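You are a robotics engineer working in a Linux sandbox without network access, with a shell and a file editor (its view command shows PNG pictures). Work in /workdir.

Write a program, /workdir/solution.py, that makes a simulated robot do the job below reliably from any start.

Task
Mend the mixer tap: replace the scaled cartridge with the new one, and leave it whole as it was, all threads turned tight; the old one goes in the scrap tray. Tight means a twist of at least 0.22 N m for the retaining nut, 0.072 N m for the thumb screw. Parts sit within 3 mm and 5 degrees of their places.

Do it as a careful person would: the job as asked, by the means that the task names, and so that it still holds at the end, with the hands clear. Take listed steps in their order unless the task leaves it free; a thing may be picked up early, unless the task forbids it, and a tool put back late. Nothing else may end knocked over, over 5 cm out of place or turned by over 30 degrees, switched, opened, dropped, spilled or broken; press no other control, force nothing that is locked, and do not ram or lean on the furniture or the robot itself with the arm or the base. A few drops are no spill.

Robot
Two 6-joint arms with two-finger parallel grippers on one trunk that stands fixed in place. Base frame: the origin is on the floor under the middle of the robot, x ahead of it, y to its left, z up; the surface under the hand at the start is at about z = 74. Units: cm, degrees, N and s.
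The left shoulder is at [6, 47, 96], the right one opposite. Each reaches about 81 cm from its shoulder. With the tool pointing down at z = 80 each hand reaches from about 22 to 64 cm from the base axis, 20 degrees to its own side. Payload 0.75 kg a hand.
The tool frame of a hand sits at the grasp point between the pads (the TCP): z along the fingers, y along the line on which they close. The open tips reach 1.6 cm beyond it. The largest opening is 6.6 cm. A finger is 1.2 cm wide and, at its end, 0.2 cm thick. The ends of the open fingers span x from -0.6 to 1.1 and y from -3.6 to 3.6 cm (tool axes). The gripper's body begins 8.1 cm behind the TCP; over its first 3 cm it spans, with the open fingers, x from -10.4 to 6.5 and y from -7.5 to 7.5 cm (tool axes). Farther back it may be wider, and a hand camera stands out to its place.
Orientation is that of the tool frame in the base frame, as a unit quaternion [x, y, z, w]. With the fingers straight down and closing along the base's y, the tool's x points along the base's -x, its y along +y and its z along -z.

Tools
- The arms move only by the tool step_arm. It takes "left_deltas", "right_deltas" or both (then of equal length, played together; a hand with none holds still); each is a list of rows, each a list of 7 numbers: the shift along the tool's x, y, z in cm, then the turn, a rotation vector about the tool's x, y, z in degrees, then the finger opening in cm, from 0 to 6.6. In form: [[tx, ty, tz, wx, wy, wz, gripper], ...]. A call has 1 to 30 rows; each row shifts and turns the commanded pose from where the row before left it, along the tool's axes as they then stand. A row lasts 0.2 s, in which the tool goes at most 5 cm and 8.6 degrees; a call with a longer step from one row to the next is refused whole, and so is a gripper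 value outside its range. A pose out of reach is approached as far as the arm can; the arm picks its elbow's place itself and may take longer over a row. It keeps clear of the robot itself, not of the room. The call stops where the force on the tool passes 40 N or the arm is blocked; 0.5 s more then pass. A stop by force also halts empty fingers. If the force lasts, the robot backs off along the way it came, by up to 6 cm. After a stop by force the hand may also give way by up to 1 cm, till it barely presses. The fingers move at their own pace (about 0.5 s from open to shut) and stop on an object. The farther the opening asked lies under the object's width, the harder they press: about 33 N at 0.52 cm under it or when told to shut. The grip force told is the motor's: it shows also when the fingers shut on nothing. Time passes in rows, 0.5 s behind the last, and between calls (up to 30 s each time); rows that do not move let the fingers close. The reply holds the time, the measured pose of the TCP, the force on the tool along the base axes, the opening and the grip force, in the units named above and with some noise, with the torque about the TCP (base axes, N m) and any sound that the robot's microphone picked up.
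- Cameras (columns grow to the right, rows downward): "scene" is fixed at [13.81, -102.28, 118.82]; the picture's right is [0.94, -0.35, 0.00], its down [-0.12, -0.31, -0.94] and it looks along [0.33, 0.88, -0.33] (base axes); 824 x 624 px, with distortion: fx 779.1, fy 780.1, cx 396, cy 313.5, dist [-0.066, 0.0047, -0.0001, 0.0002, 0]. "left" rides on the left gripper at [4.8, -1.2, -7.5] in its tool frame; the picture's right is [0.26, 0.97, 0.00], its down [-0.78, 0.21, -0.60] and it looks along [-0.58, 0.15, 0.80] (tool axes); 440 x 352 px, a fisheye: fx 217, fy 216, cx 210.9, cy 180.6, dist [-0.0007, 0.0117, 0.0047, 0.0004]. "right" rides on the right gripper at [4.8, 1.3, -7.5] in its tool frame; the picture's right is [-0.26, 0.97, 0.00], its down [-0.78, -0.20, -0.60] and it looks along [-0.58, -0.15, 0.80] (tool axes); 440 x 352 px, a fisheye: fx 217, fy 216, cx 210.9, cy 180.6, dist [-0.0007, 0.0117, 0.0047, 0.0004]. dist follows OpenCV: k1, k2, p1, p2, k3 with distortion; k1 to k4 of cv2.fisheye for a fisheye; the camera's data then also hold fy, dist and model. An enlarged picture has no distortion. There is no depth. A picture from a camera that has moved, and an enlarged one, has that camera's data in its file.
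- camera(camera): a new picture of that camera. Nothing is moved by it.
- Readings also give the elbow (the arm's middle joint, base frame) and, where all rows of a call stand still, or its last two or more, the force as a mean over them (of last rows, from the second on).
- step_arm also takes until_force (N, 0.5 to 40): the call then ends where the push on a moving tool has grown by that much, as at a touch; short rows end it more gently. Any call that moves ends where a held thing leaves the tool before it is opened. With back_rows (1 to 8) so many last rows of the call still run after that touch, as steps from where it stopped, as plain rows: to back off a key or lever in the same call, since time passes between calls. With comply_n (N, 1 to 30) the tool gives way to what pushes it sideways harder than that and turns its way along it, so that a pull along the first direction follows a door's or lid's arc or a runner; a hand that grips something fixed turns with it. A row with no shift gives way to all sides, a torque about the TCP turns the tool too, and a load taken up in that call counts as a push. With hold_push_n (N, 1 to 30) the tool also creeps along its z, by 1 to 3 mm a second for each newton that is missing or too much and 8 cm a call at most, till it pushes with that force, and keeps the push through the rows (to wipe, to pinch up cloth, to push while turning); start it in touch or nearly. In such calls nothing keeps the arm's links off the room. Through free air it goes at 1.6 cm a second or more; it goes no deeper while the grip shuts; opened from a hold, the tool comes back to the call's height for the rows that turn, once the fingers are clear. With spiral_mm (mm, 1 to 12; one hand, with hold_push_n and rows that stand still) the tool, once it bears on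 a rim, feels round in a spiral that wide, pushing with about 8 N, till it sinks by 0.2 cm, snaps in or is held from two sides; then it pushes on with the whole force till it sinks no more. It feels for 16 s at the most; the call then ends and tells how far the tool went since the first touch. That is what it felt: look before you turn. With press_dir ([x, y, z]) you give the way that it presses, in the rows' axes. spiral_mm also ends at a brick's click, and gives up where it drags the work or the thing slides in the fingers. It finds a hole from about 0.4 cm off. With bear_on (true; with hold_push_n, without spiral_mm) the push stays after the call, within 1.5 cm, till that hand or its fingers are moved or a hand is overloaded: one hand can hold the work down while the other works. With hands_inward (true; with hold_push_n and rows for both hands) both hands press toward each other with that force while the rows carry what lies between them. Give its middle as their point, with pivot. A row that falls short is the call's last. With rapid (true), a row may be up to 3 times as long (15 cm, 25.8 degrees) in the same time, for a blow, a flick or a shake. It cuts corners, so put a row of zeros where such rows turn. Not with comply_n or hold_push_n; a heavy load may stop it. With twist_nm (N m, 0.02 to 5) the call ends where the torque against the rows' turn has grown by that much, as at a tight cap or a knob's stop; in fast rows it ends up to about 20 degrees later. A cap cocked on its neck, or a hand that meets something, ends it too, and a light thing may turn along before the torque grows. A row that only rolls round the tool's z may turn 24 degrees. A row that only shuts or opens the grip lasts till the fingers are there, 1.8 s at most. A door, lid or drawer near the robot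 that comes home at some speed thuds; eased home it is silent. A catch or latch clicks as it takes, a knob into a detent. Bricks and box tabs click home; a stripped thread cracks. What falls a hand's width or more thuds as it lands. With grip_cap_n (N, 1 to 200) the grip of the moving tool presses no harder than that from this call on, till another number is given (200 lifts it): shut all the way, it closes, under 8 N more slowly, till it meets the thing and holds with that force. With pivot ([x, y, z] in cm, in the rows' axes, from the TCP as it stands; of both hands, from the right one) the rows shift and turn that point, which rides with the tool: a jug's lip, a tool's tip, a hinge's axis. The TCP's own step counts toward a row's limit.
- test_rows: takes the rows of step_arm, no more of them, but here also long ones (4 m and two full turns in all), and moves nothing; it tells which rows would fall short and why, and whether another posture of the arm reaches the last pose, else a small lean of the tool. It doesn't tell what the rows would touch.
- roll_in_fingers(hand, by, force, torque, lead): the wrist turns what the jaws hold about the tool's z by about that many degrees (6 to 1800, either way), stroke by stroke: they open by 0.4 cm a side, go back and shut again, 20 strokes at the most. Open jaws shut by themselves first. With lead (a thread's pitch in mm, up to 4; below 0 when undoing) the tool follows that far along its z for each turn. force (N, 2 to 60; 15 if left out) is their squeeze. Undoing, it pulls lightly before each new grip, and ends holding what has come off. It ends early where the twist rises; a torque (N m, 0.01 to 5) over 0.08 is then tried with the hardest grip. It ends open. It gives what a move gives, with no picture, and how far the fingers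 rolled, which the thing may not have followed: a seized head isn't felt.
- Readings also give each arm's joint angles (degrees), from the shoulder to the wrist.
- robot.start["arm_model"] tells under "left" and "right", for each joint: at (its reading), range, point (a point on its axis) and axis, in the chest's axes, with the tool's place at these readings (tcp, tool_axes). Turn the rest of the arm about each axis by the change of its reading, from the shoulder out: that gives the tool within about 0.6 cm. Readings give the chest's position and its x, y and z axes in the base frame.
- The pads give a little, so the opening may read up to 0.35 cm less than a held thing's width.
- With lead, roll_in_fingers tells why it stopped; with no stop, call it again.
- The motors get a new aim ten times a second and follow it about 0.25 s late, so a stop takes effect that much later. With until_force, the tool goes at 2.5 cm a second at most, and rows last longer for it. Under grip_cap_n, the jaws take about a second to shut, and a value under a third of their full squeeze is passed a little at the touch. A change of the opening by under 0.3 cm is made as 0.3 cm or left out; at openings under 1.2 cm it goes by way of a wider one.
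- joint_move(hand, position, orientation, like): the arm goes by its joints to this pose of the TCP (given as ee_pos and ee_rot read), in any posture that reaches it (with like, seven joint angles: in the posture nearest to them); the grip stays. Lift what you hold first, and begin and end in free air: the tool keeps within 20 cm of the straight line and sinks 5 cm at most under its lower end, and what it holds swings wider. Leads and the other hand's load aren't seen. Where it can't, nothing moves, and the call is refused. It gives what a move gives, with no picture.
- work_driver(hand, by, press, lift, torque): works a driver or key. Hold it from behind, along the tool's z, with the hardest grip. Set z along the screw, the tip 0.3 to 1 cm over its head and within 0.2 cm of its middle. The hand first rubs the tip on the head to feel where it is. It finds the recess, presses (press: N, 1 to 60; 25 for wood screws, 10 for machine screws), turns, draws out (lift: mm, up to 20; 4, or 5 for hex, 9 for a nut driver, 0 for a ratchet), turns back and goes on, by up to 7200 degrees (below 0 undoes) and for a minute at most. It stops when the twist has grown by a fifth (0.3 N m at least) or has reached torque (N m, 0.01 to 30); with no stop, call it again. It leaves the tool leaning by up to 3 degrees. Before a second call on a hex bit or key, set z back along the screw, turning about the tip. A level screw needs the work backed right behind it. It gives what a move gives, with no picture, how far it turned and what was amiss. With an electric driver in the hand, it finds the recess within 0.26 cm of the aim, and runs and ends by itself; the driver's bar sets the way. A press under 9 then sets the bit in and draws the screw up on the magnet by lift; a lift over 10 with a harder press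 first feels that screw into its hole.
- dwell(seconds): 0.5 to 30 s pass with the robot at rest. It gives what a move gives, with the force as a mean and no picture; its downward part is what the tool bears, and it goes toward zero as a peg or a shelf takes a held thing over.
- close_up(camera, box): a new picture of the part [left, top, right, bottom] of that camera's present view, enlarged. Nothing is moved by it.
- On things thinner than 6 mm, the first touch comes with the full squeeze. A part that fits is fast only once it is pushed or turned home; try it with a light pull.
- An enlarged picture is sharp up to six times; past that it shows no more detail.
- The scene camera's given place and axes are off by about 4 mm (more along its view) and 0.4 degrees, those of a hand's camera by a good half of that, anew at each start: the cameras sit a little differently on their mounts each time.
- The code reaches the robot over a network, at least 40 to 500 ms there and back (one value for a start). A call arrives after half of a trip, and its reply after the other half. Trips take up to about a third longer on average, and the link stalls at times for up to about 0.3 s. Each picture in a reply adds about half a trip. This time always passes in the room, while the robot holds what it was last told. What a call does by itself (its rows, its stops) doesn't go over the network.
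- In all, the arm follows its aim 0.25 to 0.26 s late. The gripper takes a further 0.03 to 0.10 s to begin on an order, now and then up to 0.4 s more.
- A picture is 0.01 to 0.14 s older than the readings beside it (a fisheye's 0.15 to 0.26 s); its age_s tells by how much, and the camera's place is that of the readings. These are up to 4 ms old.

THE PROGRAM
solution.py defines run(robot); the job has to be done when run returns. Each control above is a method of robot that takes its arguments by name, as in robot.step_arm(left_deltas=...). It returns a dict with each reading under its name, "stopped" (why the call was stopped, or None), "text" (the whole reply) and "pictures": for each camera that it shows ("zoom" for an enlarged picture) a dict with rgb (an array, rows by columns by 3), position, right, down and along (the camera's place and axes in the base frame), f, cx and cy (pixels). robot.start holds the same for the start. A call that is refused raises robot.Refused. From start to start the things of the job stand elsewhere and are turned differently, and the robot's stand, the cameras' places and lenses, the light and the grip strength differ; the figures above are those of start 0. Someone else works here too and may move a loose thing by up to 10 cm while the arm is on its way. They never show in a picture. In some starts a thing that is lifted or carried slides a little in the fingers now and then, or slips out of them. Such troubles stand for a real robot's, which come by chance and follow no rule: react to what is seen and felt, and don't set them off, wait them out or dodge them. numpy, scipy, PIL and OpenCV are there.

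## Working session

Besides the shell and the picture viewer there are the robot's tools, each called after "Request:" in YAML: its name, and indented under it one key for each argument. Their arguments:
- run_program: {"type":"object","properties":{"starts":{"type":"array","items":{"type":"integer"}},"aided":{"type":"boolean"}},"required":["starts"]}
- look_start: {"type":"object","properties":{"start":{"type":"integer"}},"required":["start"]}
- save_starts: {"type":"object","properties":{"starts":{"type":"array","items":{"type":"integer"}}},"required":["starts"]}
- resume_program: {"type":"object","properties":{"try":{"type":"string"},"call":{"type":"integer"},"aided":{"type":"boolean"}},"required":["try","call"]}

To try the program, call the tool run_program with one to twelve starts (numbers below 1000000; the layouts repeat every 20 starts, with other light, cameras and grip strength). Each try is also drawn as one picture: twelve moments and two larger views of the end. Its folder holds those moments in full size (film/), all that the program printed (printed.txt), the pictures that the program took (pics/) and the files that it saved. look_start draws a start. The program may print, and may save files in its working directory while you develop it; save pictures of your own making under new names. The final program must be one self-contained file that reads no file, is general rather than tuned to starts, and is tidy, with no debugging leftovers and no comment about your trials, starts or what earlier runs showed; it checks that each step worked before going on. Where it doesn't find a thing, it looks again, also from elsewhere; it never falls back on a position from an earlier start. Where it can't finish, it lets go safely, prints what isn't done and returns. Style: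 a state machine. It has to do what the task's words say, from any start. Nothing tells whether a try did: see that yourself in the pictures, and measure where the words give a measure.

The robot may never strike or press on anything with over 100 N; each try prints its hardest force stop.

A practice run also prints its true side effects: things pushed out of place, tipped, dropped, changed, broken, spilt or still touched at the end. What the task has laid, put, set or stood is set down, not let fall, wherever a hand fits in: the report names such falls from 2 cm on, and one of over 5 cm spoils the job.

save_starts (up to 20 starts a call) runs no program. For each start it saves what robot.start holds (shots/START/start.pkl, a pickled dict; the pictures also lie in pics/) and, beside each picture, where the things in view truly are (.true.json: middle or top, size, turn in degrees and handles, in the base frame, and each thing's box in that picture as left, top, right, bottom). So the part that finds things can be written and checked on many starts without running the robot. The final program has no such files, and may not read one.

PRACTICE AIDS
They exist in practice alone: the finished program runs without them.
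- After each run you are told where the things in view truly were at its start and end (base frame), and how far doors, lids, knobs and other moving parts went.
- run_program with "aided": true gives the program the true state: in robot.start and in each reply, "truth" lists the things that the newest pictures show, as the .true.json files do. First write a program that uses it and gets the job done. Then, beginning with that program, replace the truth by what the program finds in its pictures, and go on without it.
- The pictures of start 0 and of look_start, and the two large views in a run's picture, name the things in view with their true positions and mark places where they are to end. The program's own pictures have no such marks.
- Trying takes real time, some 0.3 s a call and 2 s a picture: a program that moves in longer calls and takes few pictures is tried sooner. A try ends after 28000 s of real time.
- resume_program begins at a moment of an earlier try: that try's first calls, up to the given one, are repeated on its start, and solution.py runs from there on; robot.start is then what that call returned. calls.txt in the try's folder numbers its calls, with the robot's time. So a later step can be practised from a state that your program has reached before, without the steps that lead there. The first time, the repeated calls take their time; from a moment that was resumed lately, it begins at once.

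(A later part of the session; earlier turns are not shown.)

Request:
run_program:
  starts: [40,41,43,44,45,46,47,48,49,50,51,52]
  aided: true

```text
start 40: the program ran to its end; ended at 452 s after 256 calls; force stops 0; side effects: mx worn was dropped, not set down; picture: runs/027_start40/film.png
truly, at the start (base frame, cm): mixer body middle [39.0, -11.0, 80.7], turned -146.0 degrees; new cartridge middle [55.5, -55.8, 77.7], turned -88.0 degrees; mixer lever middle [38.2, -9.8, 90.7], turned -146.0 degrees; dome shroud middle [40.0, -12.6, 87.8], turned -146.0 degrees; screw cover middle [40.0, -12.6, 92.2], turned -146.0 degrees; scrap top [42.9, 16.4, 74.4], turned -79.0 degrees; scrap tray middle [42.9, 16.4, 75.5], turned -79.0 degrees
truly, at the end (base frame, cm): mixer body middle [39.0, -11.0, 80.7], turned -146.0 degrees; new cartridge middle [49.3, -48.3, 77.7], turned -179.0 degrees; mixer lever middle [49.9, -36.6, 75.9], turned -179.0 degrees; retaining nut middle [39.7, -39.2, 75.2], turned 123.0 degrees; dome shroud middle [40.2, -45.9, 75.7], turned -179.0 degrees; thumb screw middle [48.2, -51.0, 75.3], turned -138.0 degrees; screw cover middle [40.5, -54.4, 75.1], turned -179.0 degrees; scaled cartridge middle [53.9, -48.2, 77.7], turned -179.0 degrees; scrap top [42.9, 16.4, 74.4], turned -79.0 degrees; brown parts tray middle [47.2, -48.1, 74.8], turned -88.0 degrees; scrap tray middle [42.9, 16.4, 75.5], turned -79.0 degrees; tap leaflet middle [75.6, -15.8, 87.3], turned -83.0 degrees; yellow t-shirt middle [93.3, -60.6, 77.6], its own corners (two of the hem, then the upper outer ends) [[85.4, -61.0, 74.5], [92.6, -60.2, 74.5], [98.2, -70.4, 74.5], [87.8, -52.9, 74.5]], the middle of its top edge [101.7, -62.9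, 74.9], 21% lying open; small washing tub middle [93.0, -61.5, 78.5], turned -90.0 degrees

start 41: the program ran to its end; ended at 457 s after 266 calls; force stops 0; side effects: none; picture: runs/027_start41/film.png
truly, at the start (base frame, cm): mixer body middle [40.0, -13.9, 80.7], turned -102.0 degrees; new cartridge middle [49.6, -63.2, 77.7], turned -85.0 degrees; mixer lever middle [38.6, -13.6, 90.7], turned -102.0 degrees; dome shroud middle [41.9, -14.3, 87.8], turned -102.0 degrees; screw cover middle [41.9, -14.3, 92.2], turned -102.0 degrees; scrap top [35.3, 8.7, 74.4], turned -87.0 degrees; scrap tray middle [35.3, 8.7, 75.5], turned -87.0 degrees; tap leaflet middle [67.6, -28.2, 87.3], turned -92.0 degrees
truly, at the end (base frame, cm): mixer body middle [40.0, -13.9, 80.7], turned -102.0 degrees; new cartridge middle [43.0, -55.8, 77.7], turned 179.0 degrees; mixer lever middle [44.3, -43.7, 75.9], turned 177.0 degrees; retaining nut middle [34.2, -48.2, 75.2], turned 166.0 degrees; dome shroud middle [33.2, -54.4, 75.7], turned 179.0 degrees; thumb screw middle [40.5, -58.1, 75.3], turned 131.0 degrees; screw cover middle [33.6, -59.5, 75.1], turned 179.0 degrees; scaled cartridge middle [48.2, -57.7, 77.7], turned 175.0 degrees; scrap top [35.3, 8.7, 74.4], turned -87.0 degrees; brown parts tray middle [41.0, -55.9, 74.8], turned -85.0 degrees; tap leaflet middle [67.6, -28.2, 87.3], turned -92.0 degrees; scrap tray middle [35.3, 8.7, 75.5], turned -87.0 degrees; yellow t-shirt middle [88.3, -65.6, 77.6], its own corners (two of the hem, then the upper outer ends) [[80.4, -66.0, 74.5], [87.6, -65.2, 74.5], [93.2, -75.4, 74.5], [82.8, -57.9, 74.5]], the middle of its top edge [96.7, -67.9, 74.9], 21% lying open; small washing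 tub middle [88.0, -66.5, 78.5], turned -90.0 degrees

start 43: the program ran to its end; ended at 441 s after 252 calls; force stops 0; side effects: none; picture: runs/027_start43/film.png
truly, at the start (base frame, cm): mixer body middle [41.6, -12.6, 80.7], turned -159.0 degrees; new cartridge middle [53.4, -53.6, 77.7], turned -87.0 degrees; mixer lever middle [41.1, -11.3, 90.7], turned -159.0 degrees; dome shroud middle [42.3, -14.4, 87.8], turned -159.0 degrees; screw cover middle [42.3, -14.4, 92.2], turned -159.0 degrees; scrap top [45.0, 18.3, 74.4], turned -62.0 degrees; scrap tray middle [45.0, 18.3, 75.5], turned -62.0 degrees
truly, at the end (base frame, cm): mixer body middle [41.6, -12.6, 80.7], turned -159.0 degrees; new cartridge middle [46.9, -46.1, 77.7], turned 179.0 degrees; mixer lever middle [47.5, -33.7, 75.9], turned -177.0 degrees; retaining nut middle [38.1, -38.7, 75.2], turned 111.0 degrees; dome shroud middle [37.9, -44.1, 75.7], turned 180.0 degrees; thumb screw middle [44.8, -49.2, 75.3], turned 74.0 degrees; screw cover middle [37.9, -49.5, 75.1], turned 180.0 degrees; scaled cartridge middle [51.6, -49.0, 77.7], turned 179.0 degrees; scrap top [45.0, 18.3, 74.4], turned -62.0 degrees; brown parts tray middle [44.9, -46.1, 74.8], turned -87.0 degrees; scrap tray middle [45.0, 18.3, 75.5], turned -62.0 degrees; teal parts tray middle [46.0, -24.0, 60.4], turned -90.0 degrees; tap leaflet middle [78.1, -17.5, 87.3], turned -103.0 degrees; powder drawer middle [41.0, 28.6, 62.7], turned -90.0 degrees

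start 44: the program ran to its end; ended at 572 s after 263 calls; force stops 0; side effects: mx worn was dropped, not set down; picture: runs/027_start44/film.png
truly, at the start (base frame, cm): mixer body middle [37.9, -12.7, 80.7], turned -132.0 degrees; new cartridge middle [44.9, -57.7, 77.7], turned -94.0 degrees; mixer lever middle [36.9, -11.8, 90.7], turned -132.0 degrees; dome shroud middle [39.4, -14.0, 87.8], turned -132.0 degrees; screw cover middle [39.4, -14.0, 92.2], turned -132.0 degrees; scrap top [35.8, 18.0, 74.4], turned -105.0 degrees; scrap tray middle [35.8, 18.0, 75.5], turned -105.0 degrees
truly, at the end (base frame, cm): mixer body middle [37.9, -12.8, 80.7], turned -132.0 degrees; new cartridge middle [39.6, -49.2, 77.7], turned 178.0 degrees; mixer lever middle [38.7, -35.8, 75.9], turned -163.0 degrees; retaining nut middle [30.5, -40.1, 75.2], turned 135.0 degrees; dome shroud middle [30.4, -45.4, 75.7], turned 179.0 degrees; thumb screw middle [25.6, -49.4, 75.2], turned 174.0 degrees; screw cover middle [30.2, -55.4, 75.1], turned 177.0 degrees; scaled cartridge middle [44.1, -49.6, 77.7], turned 178.0 degrees; scrap top [35.8, 18.0, 74.4], turned -105.0 degrees; brown parts tray middle [37.5, -49.1, 74.8], turned -94.0 degrees; scrap tray middle [35.8, 18.0, 75.5], turned -105.0 degrees

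start 45: the program ran to its end; ended at 263 s after 136 calls; force stops 0; side effects: none; picture: runs/027_start45/film.png
truly, at the start (base frame, cm): mixer body middle [42.7, -7.4, 80.7], turned -175.0 degrees; new cartridge middle [44.7, -59.0, 77.7], turned -100.0 degrees; mixer lever middle [42.5, -6.0, 90.7], turned -175.0 degrees; dome shroud middle [42.9, -9.4, 87.8], turned -175.0 degrees; screw cover middle [42.9, -9.4, 92.2], turned -175.0 degrees; scrap top [36.2, 16.2, 74.4], turned -87.0 degrees; scrap tray middle [36.2, 16.2, 75.5], turned -87.0 degrees; tap leaflet middle [66.3, -18.2, 87.3], turned -94.0 degrees; brown parts tray middle [38.3, -49.7, 74.8], turned -100.0 degrees
truly, at the end (base frame, cm): mixer body middle [42.7, -7.4, 80.7], turned -175.0 degrees; new cartridge middle [44.6, -47.7, 76.5], turned -178.0 degrees; mixer lever middle [42.5, -6.0, 90.6], turned -175.0 degrees; dome shroud middle [42.8, -9.4, 87.8], turned -175.0 degrees; thumb screw middle [35.4, -57.4, 75.2], turned -28.0 degrees; screw cover middle [30.9, -53.9, 75.1], turned 179.0 degrees; scaled cartridge middle [42.8, -9.4, 87.7], turned -175.0 degrees; scrap top [36.2, 16.2, 74.4], turned -87.0 degrees; tap leaflet middle [66.3, -18.2, 87.3], turned -94.0 degrees; scrap tray middle [36.2, 16.2, 75.5], turned -87.0 degrees
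EXC at 136 Setback('the tap is not where it was')

start 46: the program ran to its end; ended at 427 s after 244 calls; force stops 0; side effects: mx worn was dropped, not set down; picture: runs/027_start46/film.png
truly, at the start (base frame, cm): mixer body middle [37.5, -9.4, 80.7], turned -142.0 degrees; new cartridge middle [44.3, -52.3, 77.7], turned -107.0 degrees; mixer lever middle [36.7, -8.3, 90.7], turned -142.0 degrees; dome shroud middle [38.7, -10.9, 87.8], turned -142.0 degrees; screw cover middle [38.7, -10.9, 92.2], turned -142.0 degrees; scrap top [34.4, 20.6, 74.4], turned -94.0 degrees; scrap tray middle [34.4, 20.6, 75.5], turned -94.0 degrees; brown parts tray middle [38.9, -42.3, 74.8], turned -107.0 degrees
truly, at the end (base frame, cm): mixer body middle [37.5, -9.4, 80.7], turned -142.0 degrees; new cartridge middle [40.8, -42.3, 77.7], turned 179.0 degrees; mixer lever middle [41.6, -29.0, 75.9], turned -179.0 degrees; retaining nut middle [32.3, -34.3, 75.2], turned 122.0 degrees; dome shroud middle [31.8, -40.0, 75.7], turned -179.0 degrees; thumb screw middle [39.4, -44.4, 75.3], turned -125.0 degrees; screw cover middle [31.6, -48.7, 75.1], turned -180.0 degrees; scaled cartridge middle [45.7, -42.9, 77.7], turned -179.0 degrees; scrap top [34.4, 20.6, 74.4], turned -94.0 degrees; brown parts tray middle [38.9, -42.3, 74.8], turned -106.0 degrees; scrap tray middle [34.4, 20.6, 75.5], turned -94.0 degrees; tap leaflet middle [68.3, -14.9, 87.3], turned -89.0 degrees; powder drawer middle [31.0, 28.6, 62.7], turned -90.0 degrees

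start 47: the program ran to its end; ended at 425 s after 259 calls; force stops 0; side effects: none; picture: runs/027_start47/film.png
truly, at the start (base frame, cm): mixer body middle [44.1, -7.9, 80.7], turned -153.0 degrees; new cartridge middle [43.8, -47.0, 77.7], turned -98.0 degrees; mixer lever middle [43.4, -6.7, 90.7], turned -153.0 degrees; dome shroud middle [44.9, -9.7, 87.8], turned -153.0 degrees; screw cover middle [44.9, -9.7, 92.2], turned -153.0 degrees; scrap top [36.3, 25.1, 74.4], turned -100.0 degrees; scrap tray middle [36.3, 25.1, 75.5], turned -100.0 degrees; brown parts tray middle [37.1, -37.9, 74.8], turned -98.0 degrees
truly, at the end (base frame, cm): mixer body middle [44.0, -8.0, 80.7], turned -153.0 degrees; new cartridge middle [39.5, -38.0, 77.7], turned 176.0 degrees; mixer lever middle [40.0, -27.7, 75.9], turned -179.0 degrees; retaining nut middle [30.4, -31.0, 75.2], turned 114.0 degrees; dome shroud middle [30.2, -37.9, 75.7], turned 179.0 degrees; thumb screw middle [35.6, -41.6, 75.0], turned -17.0 degrees; screw cover middle [30.8, -42.6, 75.1], turned -179.0 degrees; scaled cartridge middle [44.9, -9.7, 87.7], turned -153.0 degrees; scrap top [36.3, 25.1, 74.4], turned -100.0 degrees; tap leaflet middle [71.9, -3.6, 87.3], turned -84.0 degrees; scrap tray middle [36.3, 25.1, 75.5], turned -100.0 degrees; brown parts tray middle [37.1, -37.9, 74.8], turned -98.0 degrees
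EXC at 259 Setback('the tap is not where it was')

start 48: the program ran to its end; ended at 131 s after 66 calls; force stops 0; side effects: mx cover is still touched; picture: runs/027_start48/film.png
truly, at the start (base frame, cm): mixer body middle [37.8, -6.8, 80.7], turned -124.0 degrees; new cartridge middle [50.3, -53.6, 77.7], turned -86.0 degrees; mixer lever middle [36.6, -6.0, 90.7], turned -124.0 degrees; dome shroud middle [39.4, -7.9, 87.8], turned -124.0 degrees; screw cover middle [39.4, -7.9, 92.2], turned -124.0 degrees; scrap top [35.2, 20.2, 74.4], turned -80.0 degrees; scrap tray middle [35.2, 20.2, 75.5], turned -80.0 degrees
truly, at the end (base frame, cm): mixer body middle [38.0, -7.3, 80.7], turned -127.0 degrees; new cartridge middle [44.2, -46.3, 77.7], turned 179.0 degrees; mixer lever middle [36.8, -6.5, 90.7], turned -127.0 degrees; dome shroud middle [39.5, -8.5, 87.8], turned -127.0 degrees; screw cover middle [39.5, -8.5, 92.2], turned -29.0 degrees; scrap top [35.2, 20.2, 74.4], turned -80.0 degrees; scrap tray middle [35.2, 20.2, 75.5], turned -80.0 degrees; tap leaflet middle [71.8, -13.1, 87.3], turned -80.0 degrees; brown parts tray middle [41.8, -46.1, 74.8], turned -86.0 degrees
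EXC at 66 Setback('the cover does not come off')

start 49: the program ran to its end; ended at 73 s after 24 calls; force stops 0; side effects: none; picture: runs/027_start49/film.png
truly, at the start (base frame, cm): mixer body middle [37.3, -11.9, 80.7], turned -160.0 degrees; new cartridge middle [51.8, -50.9, 77.7], turned -91.0 degrees; mixer lever middle [36.9, -10.6, 90.7], turned -160.0 degrees; dome shroud middle [38.0, -13.7, 87.8], turned -160.0 degrees; screw cover middle [38.0, -13.7, 92.2], turned -160.0 degrees; scrap top [38.2, 26.3, 74.4], turned -73.0 degrees; brown parts tray middle [43.9, -42.7, 74.8], turned -91.0 degrees; scrap tray middle [38.2, 26.3, 75.5], turned -73.0 degrees
truly, at the end (base frame, cm): mixer body middle [37.3, -11.9, 80.7], turned -160.0 degrees; new cartridge middle [44.2, -46.8, 77.7], turned -94.0 degrees; mixer lever middle [36.9, -10.6, 90.7], turned -160.0 degrees; dome shroud middle [38.0, -13.7, 87.8], turned -160.0 degrees; screw cover middle [38.0, -13.7, 92.2], turned -160.0 degrees; scrap top [38.2, 26.3, 74.4], turned -73.0 degrees; brown parts tray middle [43.9, -42.7, 74.8], turned -91.0 degrees; front grille middle [52.0, -54.5, 63.6], turned -90.0 degrees; green parts tray middle [46.0, -54.5, 60.3], turned -90.0 degrees; scrap tray middle [38.2, 26.3, 75.5], turned -73.0 degrees; fan housing middle [40.0, -53.0, 48.2], turned -90.0 degrees; small washing tub middle [93.0, -51.5, 78.5], turned -90.0 degrees; yellow t-shirt middle [93.3, -50.6, 77.6], its own corners (two of the hem, then the upper outer ends) [[85.4, -51.0, 74.5], [92.6, -50.2, 74.5], [98.2, -60.4, 74.5], [87.8, -42.9, 74.5]], the middle of its top edge [101.7, -52.9, 74.9], 21% lying open; grille nut middle [58.5, -62.5, 43.0],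 turned -90.0 degrees; motor capacitor middle [65.0, -59.5, 44.0], turned -90.0 degrees
EXC at 24 Setback('the new is not where it was')

start 50: the program ran to its end; ended at 326 s after 150 calls; force stops 0; side effects: none; picture: runs/027_start50/film.png
truly, at the start (base frame, cm): mixer body middle [35.1, -4.1, 80.7], turned -118.0 degrees; new cartridge middle [52.6, -51.1, 77.7], turned -93.0 degrees; mixer lever middle [33.9, -3.5, 90.7], turned -118.0 degrees; dome shroud middle [36.8, -5.1, 87.8], turned -118.0 degrees; screw cover middle [36.8, -5.1, 92.2], turned -118.0 degrees; scrap top [40.2, 20.1, 74.4], turned -75.0 degrees; scrap tray middle [40.2, 20.1, 75.5], turned -75.0 degrees
truly, at the end (base frame, cm): mixer body middle [35.1, -4.1, 80.7], turned -118.0 degrees; new cartridge middle [46.8, -42.7, 77.7], turned -179.0 degrees; mixer lever middle [38.6, -24.1, 75.1], turned 128.0 degrees; dome shroud middle [36.8, -5.1, 87.8], turned -118.0 degrees; thumb screw middle [45.2, -46.3, 75.2], turned 165.0 degrees; screw cover middle [38.1, -48.4, 75.1], turned -180.0 degrees; scaled cartridge middle [36.8, -5.1, 87.7], turned -118.0 degrees; scrap top [40.2, 20.1, 74.4], turned -75.0 degrees; brown parts tray middle [45.0, -42.7, 74.8], turned -93.0 degrees; scrap tray middle [40.2, 20.1, 75.5], turned -75.0 degrees; tap leaflet middle [76.8, -10.8, 87.3], turned -75.0 degrees
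EXC at 150 Setback('the lever left the fingers')

start 51: the program ran to its end; ended at 111 s after 37 calls; force stops 0; side effects: none; picture: runs/027_start51/film.png
truly, at the start (base frame, cm): mixer body middle [38.2, -19.8, 80.7], turned -88.0 degrees; new cartridge middle [50.5, -59.2, 77.7], turned -99.0 degrees; mixer lever middle [36.8, -19.9, 90.7], turned -88.0 degrees; dome shroud middle [40.2, -19.7, 87.8], turned -88.0 degrees; screw cover middle [40.2, -19.7, 92.2], turned -88.0 degrees; scrap top [39.0, 17.9, 74.4], turned -74.0 degrees; scrap tray middle [39.0, 17.9, 75.5], turned -74.0 degrees; brown parts tray middle [43.9, -50.0, 74.8], turned -99.0 degrees
truly, at the end (base frame, cm): mixer body middle [38.2, -19.8, 80.7], turned -88.0 degrees; new cartridge middle [50.6, -58.5, 77.7], turned -100.0 degrees; mixer lever middle [36.8, -19.9, 90.7], turned -88.0 degrees; dome shroud middle [40.2, -19.7, 87.8], turned -88.0 degrees; screw cover middle [40.2, -19.7, 92.2], turned -88.0 degrees; scrap top [39.0, 17.9, 74.4], turned -74.0 degrees; brown parts tray middle [43.9, -50.0, 74.8], turned -99.0 degrees; scrap tray middle [39.0, 17.9, 75.5], turned -74.0 degrees; small washing tub middle [93.0, -56.5, 78.5], turned -90.0 degrees; yellow t-shirt middle [93.3, -55.6, 77.6], its own corners (two of the hem, then the upper outer ends) [[85.4, -56.0, 74.5], [92.6, -55.2, 74.5], [98.2, -65.4, 74.5], [87.8, -47.9, 74.5]], the middle of its top edge [101.7, -57.9, 74.9], 21% lying open
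EXC at 37 Setback('the new left the fingers')

start 52: the program ran to its end; ended at 507 s after 252 calls; force stops 0; side effects: none; picture: runs/027_start52/film.png
truly, at the start (base frame, cm): mixer body middle [34.5, -15.4, 80.7], turned -158.0 degrees; new cartridge middle [47.6, -51.1, 77.7], turned -75.0 degrees; mixer lever middle [34.0, -14.1, 90.7], turned -158.0 degrees; dome shroud middle [35.3, -17.2, 87.8], turned -158.0 degrees; screw cover middle [35.3, -17.2, 92.2], turned -158.0 degrees; scrap top [37.7, 20.2, 74.4], turned -71.0 degrees; scrap tray middle [37.7, 20.2, 75.5], turned -71.0 degrees
truly, at the end (base frame, cm): mixer body middle [34.5, -15.4, 80.7], turned -158.0 degrees; new cartridge middle [39.6, -44.1, 77.7], turned -179.0 degrees; mixer lever middle [40.6, -34.7, 75.9], turned -179.0 degrees; retaining nut middle [30.4, -38.4, 75.2], turned 111.0 degrees; dome shroud middle [30.8, -43.6, 75.7], turned -179.0 degrees; thumb screw middle [37.7, -51.6, 75.2], turned -7.0 degrees; screw cover middle [27.6, -50.8, 75.1], turned 173.0 degrees; scaled cartridge middle [44.4, -48.2, 77.7], turned -180.0 degrees; scrap top [37.7, 20.2, 74.4], turned -71.0 degrees; brown parts tray middle [37.8, -45.5, 74.8], turned -75.0 degrees; scrap tray middle [37.7, 20.2, 75.5], turned -71.0 degrees; tap leaflet middle [67.3, -11.7, 87.3], turned -94.0 degrees
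```

```bash
cd /workdir/runs; for s in 40 41 43 44 45 46 47 48 49 50 51 52; do echo "=== $s"; grep -E "DROP|SETBACK|cwd" 027_start$s/log.txt | sed -e "s/'name': '[a-z ]*', //; s/'size.*'yaw/'yaw/; s/'box.*//" | cut -c1-200; done
```

```text
=== 40
[0 0s] cwd /workdir/runs/027_start40 25168
[37 96s] !! SETBACK the new is not where it was | truth {'mixer body': ([39.0, -11.0, 80.7], -146.0, 0), 'new cartridge': ([49.2, -48.4, 77.7], -180.0, 0), 'mixer lever': ([38.2, -9.8, 90.7], -146.0, 
[43 107s] DROP new h 3 v 0 from [ 50.73 -48.21  74.4 ] fresh {'centre': [49.2, -48.4, 77.7], 'yaw': -180.0, 'tilt': 0, 'foot_top_z': [74.4, 81.0]}
[60 132s] !! SETBACK the cover is not where it was | truth {'mixer body': ([39.0, -11.0, 80.7], -146.0, 0), 'new cartridge': ([49.2, -48.4, 77.7], -180.0, 0), 'mixer lever': ([38.2, -9.8, 90.7], -146.
[68 146s] DROP cover h 6 v 0 from [ 41.78 -55.36  74.4 ] fresh {'centre': [40.5, -54.4, 75.1], 'yaw': -179.0, 'tilt': 0, 'foot_top_z': [74.4, 75.8]}
[123 241s] !! SETBACK the screw is not where it was | truth {'mixer body': ([39.0, -11.0, 80.7], -146.0, 0), 'new cartridge': ([49.3, -48.3, 77.7], -179.0, 0), 'mixer lever': ([38.2, -9.8, 90.6], -146
[132 251s] DROP screw h 9 v 0 from [ 48.78 -53.45  74.4 ] fresh {'centre': [48.2, -51.0, 75.3], 'yaw': -138.0, 'tilt': 180, 'foot_top_z': [74.4, 76.3]}
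[150 277s] !! SETBACK the lever is not where it was | truth {'mixer body': ([39.0, -11.0, 80.7], -146.0, 0), 'new cartridge': ([49.3, -48.3, 77.7], -179.0, 0), 'mixer lever': ([49.9, -36.6, 75.9], -17
[159 288s] DROP lever h 12 v 0 from [ 51.79 -41.39  74.4 ] fresh {'centre': [49.9, -36.6, 75.9], 'yaw': -179.0, 'tilt': 0, 'foot_top_z': [74.4, 77.3]}
[175 313s] !! SETBACK the dome is not where it was | truth {'mixer body': ([39.0, -11.0, 80.7], -146.0, 0), 'new cartridge': ([49.3, -48.3, 77.7], -179.0, 0), 'mixer lever': ([49.9, -36.6, 75.9], -179
[182 324s] DROP dome h 3 v 2.5 from [ 41.77 -48.39  74.4 ] fresh {'centre': [40.2, -45.9, 75.7], 'yaw': -179.0, 'tilt': 0, 'foot_top_z': [74.4, 77.1]}
[225 401s] !! SETBACK the nut is not where it was | truth {'mixer body': ([39.0, -11.0, 80.7], -146.0, 0), 'new cartridge': ([49.3, -48.3, 77.7], -179.0, 0), 'mixer lever': ([49.9, -36.6, 75.9], -179.
[230 411s] DROP nut h 6 v 2.5 from [ 41.78 -41.41  74.4 ] fresh {'centre': [39.7, -39.2, 75.2], 'yaw': 123.0, 'tilt': 0, 'foot_top_z': [74.4, 75.9]}
[246 437s] !! SETBACK the old is not where it was | truth {'mixer body': ([39.0, -11.0, 80.7], -146.0, 0), 'new cartridge': ([49.3, -48.3, 77.7], -179.0, 0), 'mixer lever': ([49.9, -36.6, 75.9], -179.
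[254 451s] DROP old h 9 v 2.5 from [ 55.78 -51.4   74.4 ] fresh {'centre': [53.9, -48.2, 77.7], 'yaw': -179.0, 'tilt': 0, 'foot_top_z': [74.4, 81.0]}
=== 41
[0 0s] cwd /workdir/runs/027_start41 29635
[34 94s] !! SETBACK the new is not where it was | truth {'mixer body': ([40.0, -13.9, 80.7], -102.0, 0), 'new cartridge': ([43.0, -55.8, 77.7], 179.0, 0), 'mixer lever': ([38.6, -13.6, 90.7], -102.0, 
[42 104s] DROP new h 12 v 0 from [ 43.38 -55.46  74.4 ] fresh {'centre': [43.0, -55.8, 77.7], 'yaw': 179.0, 'tilt': 0, 'foot_top_z': [74.4, 81.0]}
[59 129s] !! SETBACK the cover is not where it was | truth {'mixer body': ([40.0, -13.9, 80.7], -102.0, 0), 'new cartridge': ([43.0, -55.8, 77.7], 179.0, 0), 'mixer lever': ([38.6, -13.6, 90.7], -102.
[66 139s] DROP cover h 3 v 2.5 from [ 34.36 -62.46  74.4 ] fresh {'centre': [33.6, -59.5, 75.1], 'yaw': 179.0, 'tilt': 0, 'foot_top_z': [74.4, 75.8]}
[118 227s] !! SETBACK the screw is not where it was | truth {'mixer body': ([40.0, -13.9, 80.7], -102.0, 0), 'new cartridge': ([43.0, -55.8, 77.7], 179.0, 0), 'mixer lever': ([38.6, -13.6, 90.5], -102
[126 240s] DROP screw h 6 v 2.5 from [ 41.37 -60.47  74.4 ] fresh {'centre': [40.5, -58.1, 75.3], 'yaw': 131.0, 'tilt': 0, 'foot_top_z': [74.4, 76.3]}
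[148 270s] !! SETBACK the lever is not where it was | truth {'mixer body': ([40.0, -13.9, 80.7], -102.0, 0), 'new cartridge': ([43.0, -55.8, 77.7], 179.0, 0), 'mixer lever': ([44.3, -43.7, 75.9], 177.
[156 284s] DROP lever h 9 v 2.5 from [ 44.36 -48.47  74.4 ] fresh {'centre': [44.3, -43.7, 75.9], 'yaw': 177.0, 'tilt': 0, 'foot_top_z': [74.4, 77.3]}
[175 311s] !! SETBACK the dome is not where it was | truth {'mixer body': ([40.0, -13.9, 80.7], -102.0, 0), 'new cartridge': ([43.0, -55.8, 77.7], 179.0, 0), 'mixer lever': ([44.3, -43.7, 75.9], 177.0
[182 324s] DROP dome h 12 v 2.5 from [ 34.38 -55.47  74.4 ] fresh {'centre': [33.2, -54.4, 75.7], 'yaw': 179.0, 'tilt': 0, 'foot_top_z': [74.4, 77.1]}
[230 409s] !! SETBACK the nut is not where it was | truth {'mixer body': ([40.0, -13.9, 80.7], -102.0, 0), 'new cartridge': ([43.0, -55.8, 77.7], 179.0, 0), 'mixer lever': ([44.3, -43.7, 75.9], 177.0,
[237 418s] DROP nut h 3 v 0 from [ 34.4  -48.48  74.4 ] fresh {'centre': [34.2, -48.2, 75.2], 'yaw': 166.0, 'tilt': 0, 'foot_top_z': [74.4, 75.9]}
[255 445s] !! SETBACK the old is not where it was | truth {'mixer body': ([40.0, -13.9, 80.7], -102.0, 0), 'new cartridge': ([43.0, -55.8, 77.7], 179.0, 0), 'mixer lever': ([44.3, -43.7, 75.9], 177.0,
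[264 456s] DROP old h 6 v 0 from [ 48.41 -58.48  74.4 ] fresh {'centre': [48.2, -57.7, 77.7], 'yaw': 175.0, 'tilt': 0, 'foot_top_z': [74.4, 81.0]}
=== 43
[0 0s] cwd /workdir/runs/027_start43 28363
[34 89s] !! SETBACK the new is not where it was | truth {'mixer body': ([41.6, -12.6, 80.7], -159.0, 0), 'new cartridge': ([46.9, -46.1, 77.7], 179.0, 0), 'mixer lever': ([41.1, -11.3, 90.7], -159.0, 
[42 102s] DROP new h 12 v 0 from [ 46.68 -45.13  74.4 ] fresh {'centre': [46.9, -46.1, 77.7], 'yaw': 179.0, 'tilt': 0, 'foot_top_z': [74.4, 81.0]}
[59 128s] !! SETBACK the cover is not where it was | truth {'mixer body': ([41.6, -12.6, 80.7], -159.0, 0), 'new cartridge': ([46.9, -46.1, 77.7], 179.0, 0), 'mixer lever': ([41.1, -11.3, 90.7], -159.
[67 144s] DROP cover h 3 v 2.5 from [ 37.78 -52.28  74.4 ] fresh {'centre': [37.9, -49.5, 75.1], 'yaw': 180.0, 'tilt': 0, 'foot_top_z': [74.4, 75.8]}
[119 233s] !! SETBACK the screw is not where it was | truth {'mixer body': ([41.6, -12.6, 80.7], -159.0, 0), 'new cartridge': ([46.9, -46.1, 77.7], 179.0, 0), 'mixer lever': ([41.1, -11.2, 90.6], -159
[126 241s] DROP screw h 6 v 2.5 from [ 44.73 -50.38  74.4 ] fresh {'centre': [44.8, -49.2, 75.3], 'yaw': 74.0, 'tilt': 0, 'foot_top_z': [74.4, 76.3]}
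[143 266s] !! SETBACK the lever is not where it was | truth {'mixer body': ([41.6, -12.6, 80.7], -159.0, 0), 'new cartridge': ([46.9, -46.1, 77.7], 179.0, 0), 'mixer lever': ([47.5, -33.7, 75.9], -177
[148 273s] DROP lever h 9 v 2.5 from [ 47.69 -38.32  74.4 ] fresh {'centre': [47.5, -33.7, 75.9], 'yaw': -177.0, 'tilt': 0, 'foot_top_z': [74.4, 77.3]}
[166 298s] !! SETBACK the dome is not where it was | truth {'mixer body': ([41.6, -12.6, 80.7], -159.0, 0), 'new cartridge': ([46.9, -46.1, 77.7], 179.0, 0), 'mixer lever': ([47.5, -33.7, 75.9], -177.
[171 307s] DROP dome h 12 v 2.5 from [ 37.77 -45.38  74.4 ] fresh {'centre': [37.9, -44.1, 75.7], 'yaw': 180.0, 'tilt': 0, 'foot_top_z': [74.4, 77.1]}
[215 384s] !! SETBACK the nut is not where it was | truth {'mixer body': ([41.6, -12.6, 80.7], -159.0, 0), 'new cartridge': ([46.9, -46.1, 77.7], 179.0, 0), 'mixer lever': ([47.5, -33.7, 75.9], -177.0
[223 397s] DROP nut h 3 v 0 from [ 37.73 -38.32  74.4 ] fresh {'centre': [38.1, -38.7, 75.2], 'yaw': 111.0, 'tilt': 0, 'foot_top_z': [74.4, 75.9]}
[242 426s] !! SETBACK the old is not where it was | truth {'mixer body': ([41.6, -12.6, 80.7], -159.0, 0), 'new cartridge': ([46.9, -46.1, 77.7], 179.0, 0), 'mixer lever': ([47.5, -33.7, 75.9], -177.0
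[250 440s] DROP old h 6 v 0 from [ 51.77 -48.31  74.4 ] fresh {'centre': [51.6, -49.0, 77.7], 'yaw': 179.0, 'tilt': 0, 'foot_top_z': [74.4, 81.0]}
=== 44
[0 0s] cwd /workdir/runs/027_start44 27077
[41 120s] !! SETBACK the new is not where it was | truth {'mixer body': ([37.9, -12.7, 80.7], -132.0, 0), 'new cartridge': ([39.4, -49.3, 77.7], 178.0, 0), 'mixer lever': ([36.9, -11.8, 90.7], -132.0,
[49 134s] DROP new h 6 v 0 from [ 38.22 -47.94  74.4 ] fresh {'centre': [39.4, -49.3, 77.7], 'yaw': 178.0, 'tilt': 0, 'foot_top_z': [74.4, 81.0]}
[66 168s] !! SETBACK the cover is not where it was | truth {'mixer body': ([37.9, -12.8, 80.7], -132.0, 0), 'new cartridge': ([39.4, -49.3, 77.7], 178.0, 0), 'mixer lever': ([36.9, -11.8, 90.7], -132.
[73 182s] DROP cover h 9 v 0 from [ 29.22 -54.95  74.4 ] fresh {'centre': [30.2, -55.4, 75.1], 'yaw': 177.0, 'tilt': 0, 'foot_top_z': [74.4, 75.8]}
[126 298s] !! SETBACK the screw is not where it was | truth {'mixer body': ([37.9, -12.8, 80.7], -132.0, 0), 'new cartridge': ([39.6, -49.2, 77.7], 178.0, 0), 'mixer lever': ([36.8, -11.8, 90.6], -132
[134 314s] DROP screw h 12 v 0 from [ 36.25 -52.93  74.4 ] fresh {'centre': [25.6, -49.4, 75.2], 'yaw': 174.0, 'tilt': 90, 'foot_top_z': [74.2, 76.2]}
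[154 353s] !! SETBACK the lever is not where it was | truth {'mixer body': ([37.9, -12.8, 80.7], -132.0, 0), 'new cartridge': ([39.6, -49.2, 77.7], 178.0, 0), 'mixer lever': ([38.7, -35.8, 75.9], -163
[159 361s] DROP lever h 3 v 2.5 from [ 39.25 -40.93  74.4 ] fresh {'centre': [38.7, -35.8, 75.9], 'yaw': -163.0, 'tilt': 0, 'foot_top_z': [74.4, 77.3]}
[177 396s] !! SETBACK the dome is not where it was | truth {'mixer body': ([37.9, -12.8, 80.7], -132.0, 0), 'new cartridge': ([39.6, -49.2, 77.7], 178.0, 0), 'mixer lever': ([38.7, -35.8, 75.9], -163.
[184 408s] DROP dome h 6 v 2.5 from [ 29.26 -47.93  74.4 ] fresh {'centre': [30.4, -45.4, 75.7], 'yaw': 179.0, 'tilt': 0, 'foot_top_z': [74.4, 77.1]}
[228 506s] !! SETBACK the nut is not where it was | truth {'mixer body': ([37.9, -12.8, 80.7], -132.0, 0), 'new cartridge': ([39.6, -49.2, 77.7], 178.0, 0), 'mixer lever': ([38.7, -35.8, 75.9], -163.0
[235 518s] DROP nut h 9 v 2.5 from [ 29.27 -40.93  74.4 ] fresh {'centre': [30.5, -40.1, 75.2], 'yaw': 135.0, 'tilt': 0, 'foot_top_z': [74.4, 75.9]}
[253 554s] !! SETBACK the old is not where it was | truth {'mixer body': ([37.9, -12.8, 80.7], -132.0, 0), 'new cartridge': ([39.6, -49.2, 77.7], 178.0, 0), 'mixer lever': ([38.7, -35.8, 75.9], -163.0
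[261 569s] DROP old h 12 v 2.5 from [ 43.3  -50.92  74.4 ] fresh {'centre': [44.1, -49.6, 77.7], 'yaw': 178.0, 'tilt': 0, 'foot_top_z': [74.4, 81.0]}
=== 45
[0 0s] cwd /workdir/runs/027_start45 31832
[38 100s] !! SETBACK the new is not where it was | truth {'mixer body': ([42.7, -7.4, 80.7], -175.0, 0), 'new cartridge': ([44.6, -47.7, 76.5], -178.0, 84), 'mixer lever': ([42.5, -6.0, 90.7], -175.0,
[46 111s] DROP new h 3 v 2.5 from [ 39.97 -49.82  74.4 ] fresh {'centre': [44.6, -47.7, 76.5], 'yaw': -178.0, 'tilt': 84, 'foot_top_z': [74.1, 78.8]}
[64 138s] !! SETBACK the cover is not where it was | truth {'mixer body': ([42.7, -7.4, 80.7], -175.0, 0), 'new cartridge': ([44.6, -47.7, 76.5], -178.0, 84), 'mixer lever': ([42.5, -6.0, 90.7], -175.
[71 150s] DROP cover h 6 v 2.5 from [ 30.97 -56.81  74.4 ] fresh {'centre': [30.9, -53.9, 75.1], 'yaw': 179.0, 'tilt': 0, 'foot_top_z': [74.4, 75.8]}
[124 241s] !! SETBACK the screw is not where it was | truth {'mixer body': ([42.7, -7.4, 80.7], -175.0, 0), 'new cartridge': ([44.6, -47.7, 76.5], -178.0, 84), 'mixer lever': ([42.5, -6.0, 90.6], -175
[132 255s] DROP screw h 9 v 2.5 from [ 37.98 -54.81  74.4 ] fresh {'centre': [35.4, -57.4, 75.2], 'yaw': -28.0, 'tilt': 90, 'foot_top_z': [74.4, 76.0]}
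[136 263s] !! SETBACK the tap is not where it was | truth {'mixer body': ([42.7, -7.4, 80.7], -175.0, 0), 'new cartridge': ([44.6, -47.7, 76.5], -178.0, 84), 'mixer lever': ([42.5, -6.0, 90.6], -175.0
=== 46
[0 0s] cwd /workdir/runs/027_start46 30977
[36 94s] !! SETBACK the new is not where it was | truth {'mixer body': ([37.5, -9.4, 80.7], -142.0, 0), 'new cartridge': ([40.7, -42.5, 77.7], -180.0, 0), 'mixer lever': ([36.7, -8.3, 90.7], -142.0, 0
[43 104s] DROP new h 6 v 0 from [ 41.39 -41.48  74.4 ] fresh {'centre': [40.7, -42.5, 77.7], 'yaw': -180.0, 'tilt': 0, 'foot_top_z': [74.4, 81.0]}
[61 129s] !! SETBACK the cover is not where it was | truth {'mixer body': ([37.5, -9.4, 80.7], -142.0, 0), 'new cartridge': ([40.7, -42.5, 77.7], -180.0, 0), 'mixer lever': ([36.7, -8.3, 90.7], -142.0
[67 140s] DROP cover h 9 v 0 from [ 32.36 -48.5   74.4 ] fresh {'centre': [31.6, -48.7, 75.1], 'yaw': -180.0, 'tilt': 0, 'foot_top_z': [74.4, 75.8]}
[117 226s] !! SETBACK the screw is not where it was | truth {'mixer body': ([37.5, -9.4, 80.7], -142.0, 0), 'new cartridge': ([40.8, -42.3, 77.7], 179.0, 0), 'mixer lever': ([36.6, -8.3, 90.6], -142.0
[124 239s] DROP screw h 12 v 0 from [ 39.35 -46.5   74.4 ] fresh {'centre': [39.4, -44.4, 75.3], 'yaw': -125.0, 'tilt': 180, 'foot_top_z': [74.4, 76.3]}
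[141 266s] !! SETBACK the lever is not where it was | truth {'mixer body': ([37.5, -9.4, 80.7], -142.0, 0), 'new cartridge': ([40.8, -42.3, 77.7], 179.0, 0), 'mixer lever': ([41.6, -29.0, 75.9], -179.
[146 273s] DROP lever h 3 v 2.5 from [ 42.33 -34.53  74.4 ] fresh {'centre': [41.6, -29.0, 75.9], 'yaw': -179.0, 'tilt': 0, 'foot_top_z': [74.4, 77.3]}
[163 298s] !! SETBACK the dome is not where it was | truth {'mixer body': ([37.5, -9.4, 80.7], -142.0, 0), 'new cartridge': ([40.8, -42.3, 77.7], 179.0, 0), 'mixer lever': ([41.6, -29.0, 75.9], -179.0
[168 305s] DROP dome h 6 v 2.5 from [ 32.33 -41.51  74.4 ] fresh {'centre': [31.8, -40.0, 75.7], 'yaw': -179.0, 'tilt': 0, 'foot_top_z': [74.4, 77.1]}
[213 382s] !! SETBACK the nut is not where it was | truth {'mixer body': ([37.5, -9.4, 80.7], -142.0, 0), 'new cartridge': ([40.8, -42.3, 77.7], 179.0, 0), 'mixer lever': ([41.6, -29.0, 75.9], -179.0,
[218 390s] DROP nut h 9 v 2.5 from [ 32.25 -34.53  74.4 ] fresh {'centre': [32.3, -34.3, 75.2], 'yaw': 122.0, 'tilt': 0, 'foot_top_z': [74.4, 75.9]}
[235 414s] !! SETBACK the old is not where it was | truth {'mixer body': ([37.5, -9.4, 80.7], -142.0, 0), 'new cartridge': ([40.8, -42.3, 77.7], 179.0, 0), 'mixer lever': ([41.6, -29.0, 75.9], -179.0,
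[242 426s] DROP old h 12 v 2.5 from [ 46.25 -44.53  74.4 ] fresh {'centre': [45.7, -42.9, 77.7], 'yaw': -179.0, 'tilt': 0, 'foot_top_z': [74.4, 81.0]}
=== 47
[0 0s] cwd /workdir/runs/027_start47 30817
[36 95s] !! SETBACK the new is not where it was | truth {'mixer body': ([44.1, -7.9, 80.7], -153.0, 0), 'new cartridge': ([39.3, -38.4, 77.7], 179.0, 0), 'mixer lever': ([43.4, -6.7, 90.7], -153.0, 0)
[43 105s] DROP new h 6 v 0 from [ 38.05 -38.08  74.4 ] fresh {'centre': [39.3, -38.4, 77.7], 'yaw': 179.0, 'tilt': 0, 'foot_top_z': [74.4, 81.0]}
[60 128s] !! SETBACK the cover is not where it was | truth {'mixer body': ([44.1, -7.9, 80.7], -153.0, 0), 'new cartridge': ([39.3, -38.4, 77.7], 179.0, 0), 'mixer lever': ([43.4, -6.7, 90.7], -153.0,
[67 139s] DROP cover h 9 v 0 from [ 29.06 -45.07  74.4 ] fresh {'centre': [30.8, -42.6, 75.1], 'yaw': -179.0, 'tilt': 0, 'foot_top_z': [74.4, 75.8]}
[126 233s] !! SETBACK the screw is not where it was | truth {'mixer body': ([44.0, -7.9, 80.7], -153.0, 0), 'new cartridge': ([39.5, -38.0, 77.7], 176.0, 0), 'mixer lever': ([43.4, -6.7, 90.5], -154.0
[134 246s] DROP screw h 12 v 0 from [ 36.05 -43.08  74.4 ] fresh {'centre': [35.6, -41.6, 75.0], 'yaw': -17.0, 'tilt': 58, 'foot_top_z': [73.6, 76.4]}
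[156 278s] !! SETBACK the lever is not where it was | truth {'mixer body': ([44.0, -7.9, 80.7], -153.0, 0), 'new cartridge': ([39.5, -38.0, 77.7], 176.0, 0), 'mixer lever': ([40.0, -27.7, 75.9], -179.
[163 286s] DROP lever h 3 v 0 from [ 39.06 -31.08  74.4 ] fresh {'centre': [40.0, -27.7, 75.9], 'yaw': -179.0, 'tilt': 0, 'foot_top_z': [74.4, 77.3]}
[186 316s] !! SETBACK the dome is not where it was | truth {'mixer body': ([44.0, -7.9, 80.7], -153.0, 0), 'new cartridge': ([39.5, -38.0, 77.7], 176.0, 0), 'mixer lever': ([40.0, -27.7, 75.9], -179.0
[194 326s] DROP dome h 6 v 0 from [ 29.05 -38.08  74.4 ] fresh {'centre': [30.2, -37.9, 75.7], 'yaw': 179.0, 'tilt': 0, 'foot_top_z': [74.4, 77.1]}
[248 411s] !! SETBACK the nut is not where it was | truth {'mixer body': ([44.0, -8.0, 80.7], -153.0, 0), 'new cartridge': ([39.5, -38.0, 77.7], 176.0, 0), 'mixer lever': ([40.0, -27.7, 75.9], -179.0,
[255 420s] DROP nut h 9 v 0 from [ 29.01 -31.1   74.4 ] fresh {'centre': [30.4, -31.0, 75.2], 'yaw': 114.0, 'tilt': 0, 'foot_top_z': [74.4, 75.9]}
[259 424s] !! SETBACK the tap is not where it was | truth {'mixer body': ([44.0, -8.0, 80.7], -153.0, 0), 'new cartridge': ([39.5, -38.0, 77.7], 176.0, 0), 'mixer lever': ([40.0, -27.7, 75.9], -179.0,
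=== 48
[0 0s] cwd /workdir/runs/027_start48 30710
[38 100s] !! SETBACK the new is not where it was | truth {'mixer body': ([37.8, -6.8, 80.7], -124.0, 0), 'new cartridge': ([44.2, -46.3, 77.7], 179.0, 0), 'mixer lever': ([36.6, -6.0, 90.7], -124.0, 0
[46 109s] DROP new h 9 v 0 from [ 42.92 -45.25  74.4 ] fresh {'centre': [44.2, -46.3, 77.7], 'yaw': 179.0, 'tilt': 0, 'foot_top_z': [74.4, 81.0]}
[66 131s] !! SETBACK the cover does not come off | truth {'mixer body': ([38.0, -7.3, 80.7], -127.0, 0), 'new cartridge': ([44.2, -46.3, 77.7], 179.0, 0), 'mixer lever': ([36.8, -6.5, 90.7], -127.0, 0
=== 49
[0 0s] cwd /workdir/runs/027_start49 31412
[24 72s] !! SETBACK the new is not where it was | truth {'mixer body': ([37.3, -11.9, 80.7], -160.0, 0), 'new cartridge': ([44.2, -46.8, 77.7], -94.0, 0), 'mixer lever': ([36.9, -10.6, 90.7], -160.0, 
=== 50
[0 0s] cwd /workdir/runs/027_start50 25707
[36 108s] !! SETBACK the new is not where it was | truth {'mixer body': ([35.1, -4.1, 80.7], -118.0, 0), 'new cartridge': ([46.8, -42.7, 77.7], -179.0, 0), 'mixer lever': ([33.9, -3.5, 90.7], -118.0, 
[44 122s] DROP new h 12 v 0 from [ 47.36 -42.94  74.4 ] fresh {'centre': [46.8, -42.7, 77.7], 'yaw': -179.0, 'tilt': 0, 'foot_top_z': [74.4, 81.0]}
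[61 154s] !! SETBACK the cover is not where it was | truth {'mixer body': ([35.1, -4.1, 80.7], -118.0, 0), 'new cartridge': ([46.8, -42.7, 77.7], -179.0, 0), 'mixer lever': ([33.9, -3.5, 90.7], -118.0
[69 170s] DROP cover h 3 v 0 from [ 38.37 -49.93  74.4 ] fresh {'centre': [38.1, -48.4, 75.1], 'yaw': -180.0, 'tilt': 0, 'foot_top_z': [74.4, 75.8]}
[123 280s] !! SETBACK the screw is not where it was | truth {'mixer body': ([35.1, -4.1, 80.7], -118.0, 0), 'new cartridge': ([46.8, -42.7, 77.7], -179.0, 0), 'mixer lever': ([33.9, -3.5, 90.6], -119.
[132 297s] DROP screw h 6 v 0 from [ 45.35 -47.94  74.4 ] fresh {'centre': [45.2, -46.3, 75.2], 'yaw': 165.0, 'tilt': 90, 'foot_top_z': [74.1, 76.3]}
[150 326s] !! SETBACK the lever left the fingers | truth {'mixer body': ([35.1, -4.1, 80.7], -118.0, 0), 'new cartridge': ([46.8, -42.7, 77.7], -179.0, 0), 'mixer lever': ([38.6, -24.1, 75.1], 128.0, 
=== 51
[0 0s] cwd /workdir/runs/027_start51 28605
[37 111s] !! SETBACK the new left the fingers | truth {'mixer body': ([38.2, -19.8, 80.7], -88.0, 0), 'new cartridge': ([50.6, -58.5, 77.7], -100.0, 0), 'mixer lever': ([36.8, -19.9, 90.7], -88.0, 0),
=== 52
[0 0s] cwd /workdir/runs/027_start52 25282
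[35 105s] !! SETBACK the new is not where it was | truth {'mixer body': ([34.5, -15.4, 80.7], -158.0, 0), 'new cartridge': ([39.6, -44.1, 77.7], -179.0, 0), 'mixer lever': ([34.0, -14.1, 90.7], -158.0
[43 118s] DROP new h 9 v 2.5 from [ 39.39 -45.96  74.4 ] fresh {'centre': [39.6, -44.1, 77.7], 'yaw': -179.0, 'tilt': 0, 'foot_top_z': [74.4, 81.0]}
[61 147s] !! SETBACK the cover is not where it was | truth {'mixer body': ([34.5, -15.4, 80.7], -158.0, 0), 'new cartridge': ([39.6, -44.1, 77.7], -179.0, 0), 'mixer lever': ([34.0, -14.1, 90.7], -158
[68 160s] DROP cover h 12 v 2.5 from [ 30.36 -52.97  74.4 ] fresh {'centre': [27.6, -50.8, 75.1], 'yaw': 173.0, 'tilt': 0, 'foot_top_z': [74.4, 75.8]}
[123 269s] !! SETBACK the screw is not where it was | truth {'mixer body': ([34.5, -15.4, 80.7], -158.0, 0), 'new cartridge': ([39.6, -44.1, 77.7], -179.0, 0), 'mixer lever': ([34.0, -14.1, 90.6], -15
[130 284s] DROP screw h 3 v 0 from [ 37.36 -50.97  74.4 ] fresh {'centre': [37.7, -51.6, 75.2], 'yaw': -7.0, 'tilt': 90, 'foot_top_z': [74.3, 76.1]}
[145 314s] !! SETBACK the lever is not where it was | truth {'mixer body': ([34.5, -15.4, 80.7], -158.0, 0), 'new cartridge': ([39.6, -44.1, 77.7], -179.0, 0), 'mixer lever': ([40.6, -34.7, 75.9], -17
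[152 323s] DROP lever h 6 v 0 from [ 40.37 -38.99  74.4 ] fresh {'centre': [40.6, -34.7, 75.9], 'yaw': -179.0, 'tilt': 0, 'foot_top_z': [74.4, 77.3]}
[167 349s] !! SETBACK the dome is not where it was | truth {'mixer body': ([34.5, -15.4, 80.7], -158.0, 0), 'new cartridge': ([39.6, -44.1, 77.7], -179.0, 0), 'mixer lever': ([40.6, -34.7, 75.9], -179
[174 360s] DROP dome h 9 v 0 from [ 30.35 -45.98  74.4 ] fresh {'centre': [30.8, -42.7, 75.7], 'yaw': -180.0, 'tilt': 0, 'foot_top_z': [74.4, 77.1]}
[218 449s] !! SETBACK the nut is not where it was | truth {'mixer body': ([34.5, -15.4, 80.7], -158.0, 0), 'new cartridge': ([39.6, -44.1, 77.7], -179.0, 0), 'mixer lever': ([40.6, -34.7, 75.9], -179.
[225 460s] DROP nut h 12 v 0 from [ 30.34 -38.98  74.4 ] fresh {'centre': [30.4, -38.4, 75.2], 'yaw': 111.0, 'tilt': 0, 'foot_top_z': [74.4, 75.9]}
[242 491s] !! SETBACK the old is not where it was | truth {'mixer body': ([34.5, -15.4, 80.7], -158.0, 0), 'new cartridge': ([39.6, -44.1, 77.7], -179.0, 0), 'mixer lever': ([40.6, -34.7, 75.9], -179.
[250 505s] DROP old h 3 v 0 from [ 44.34 -48.99  74.4 ] fresh {'centre': [44.4, -48.2, 77.7], 'yaw': -180.0, 'tilt': 0, 'foot_top_z': [74.4, 81.0]}
```

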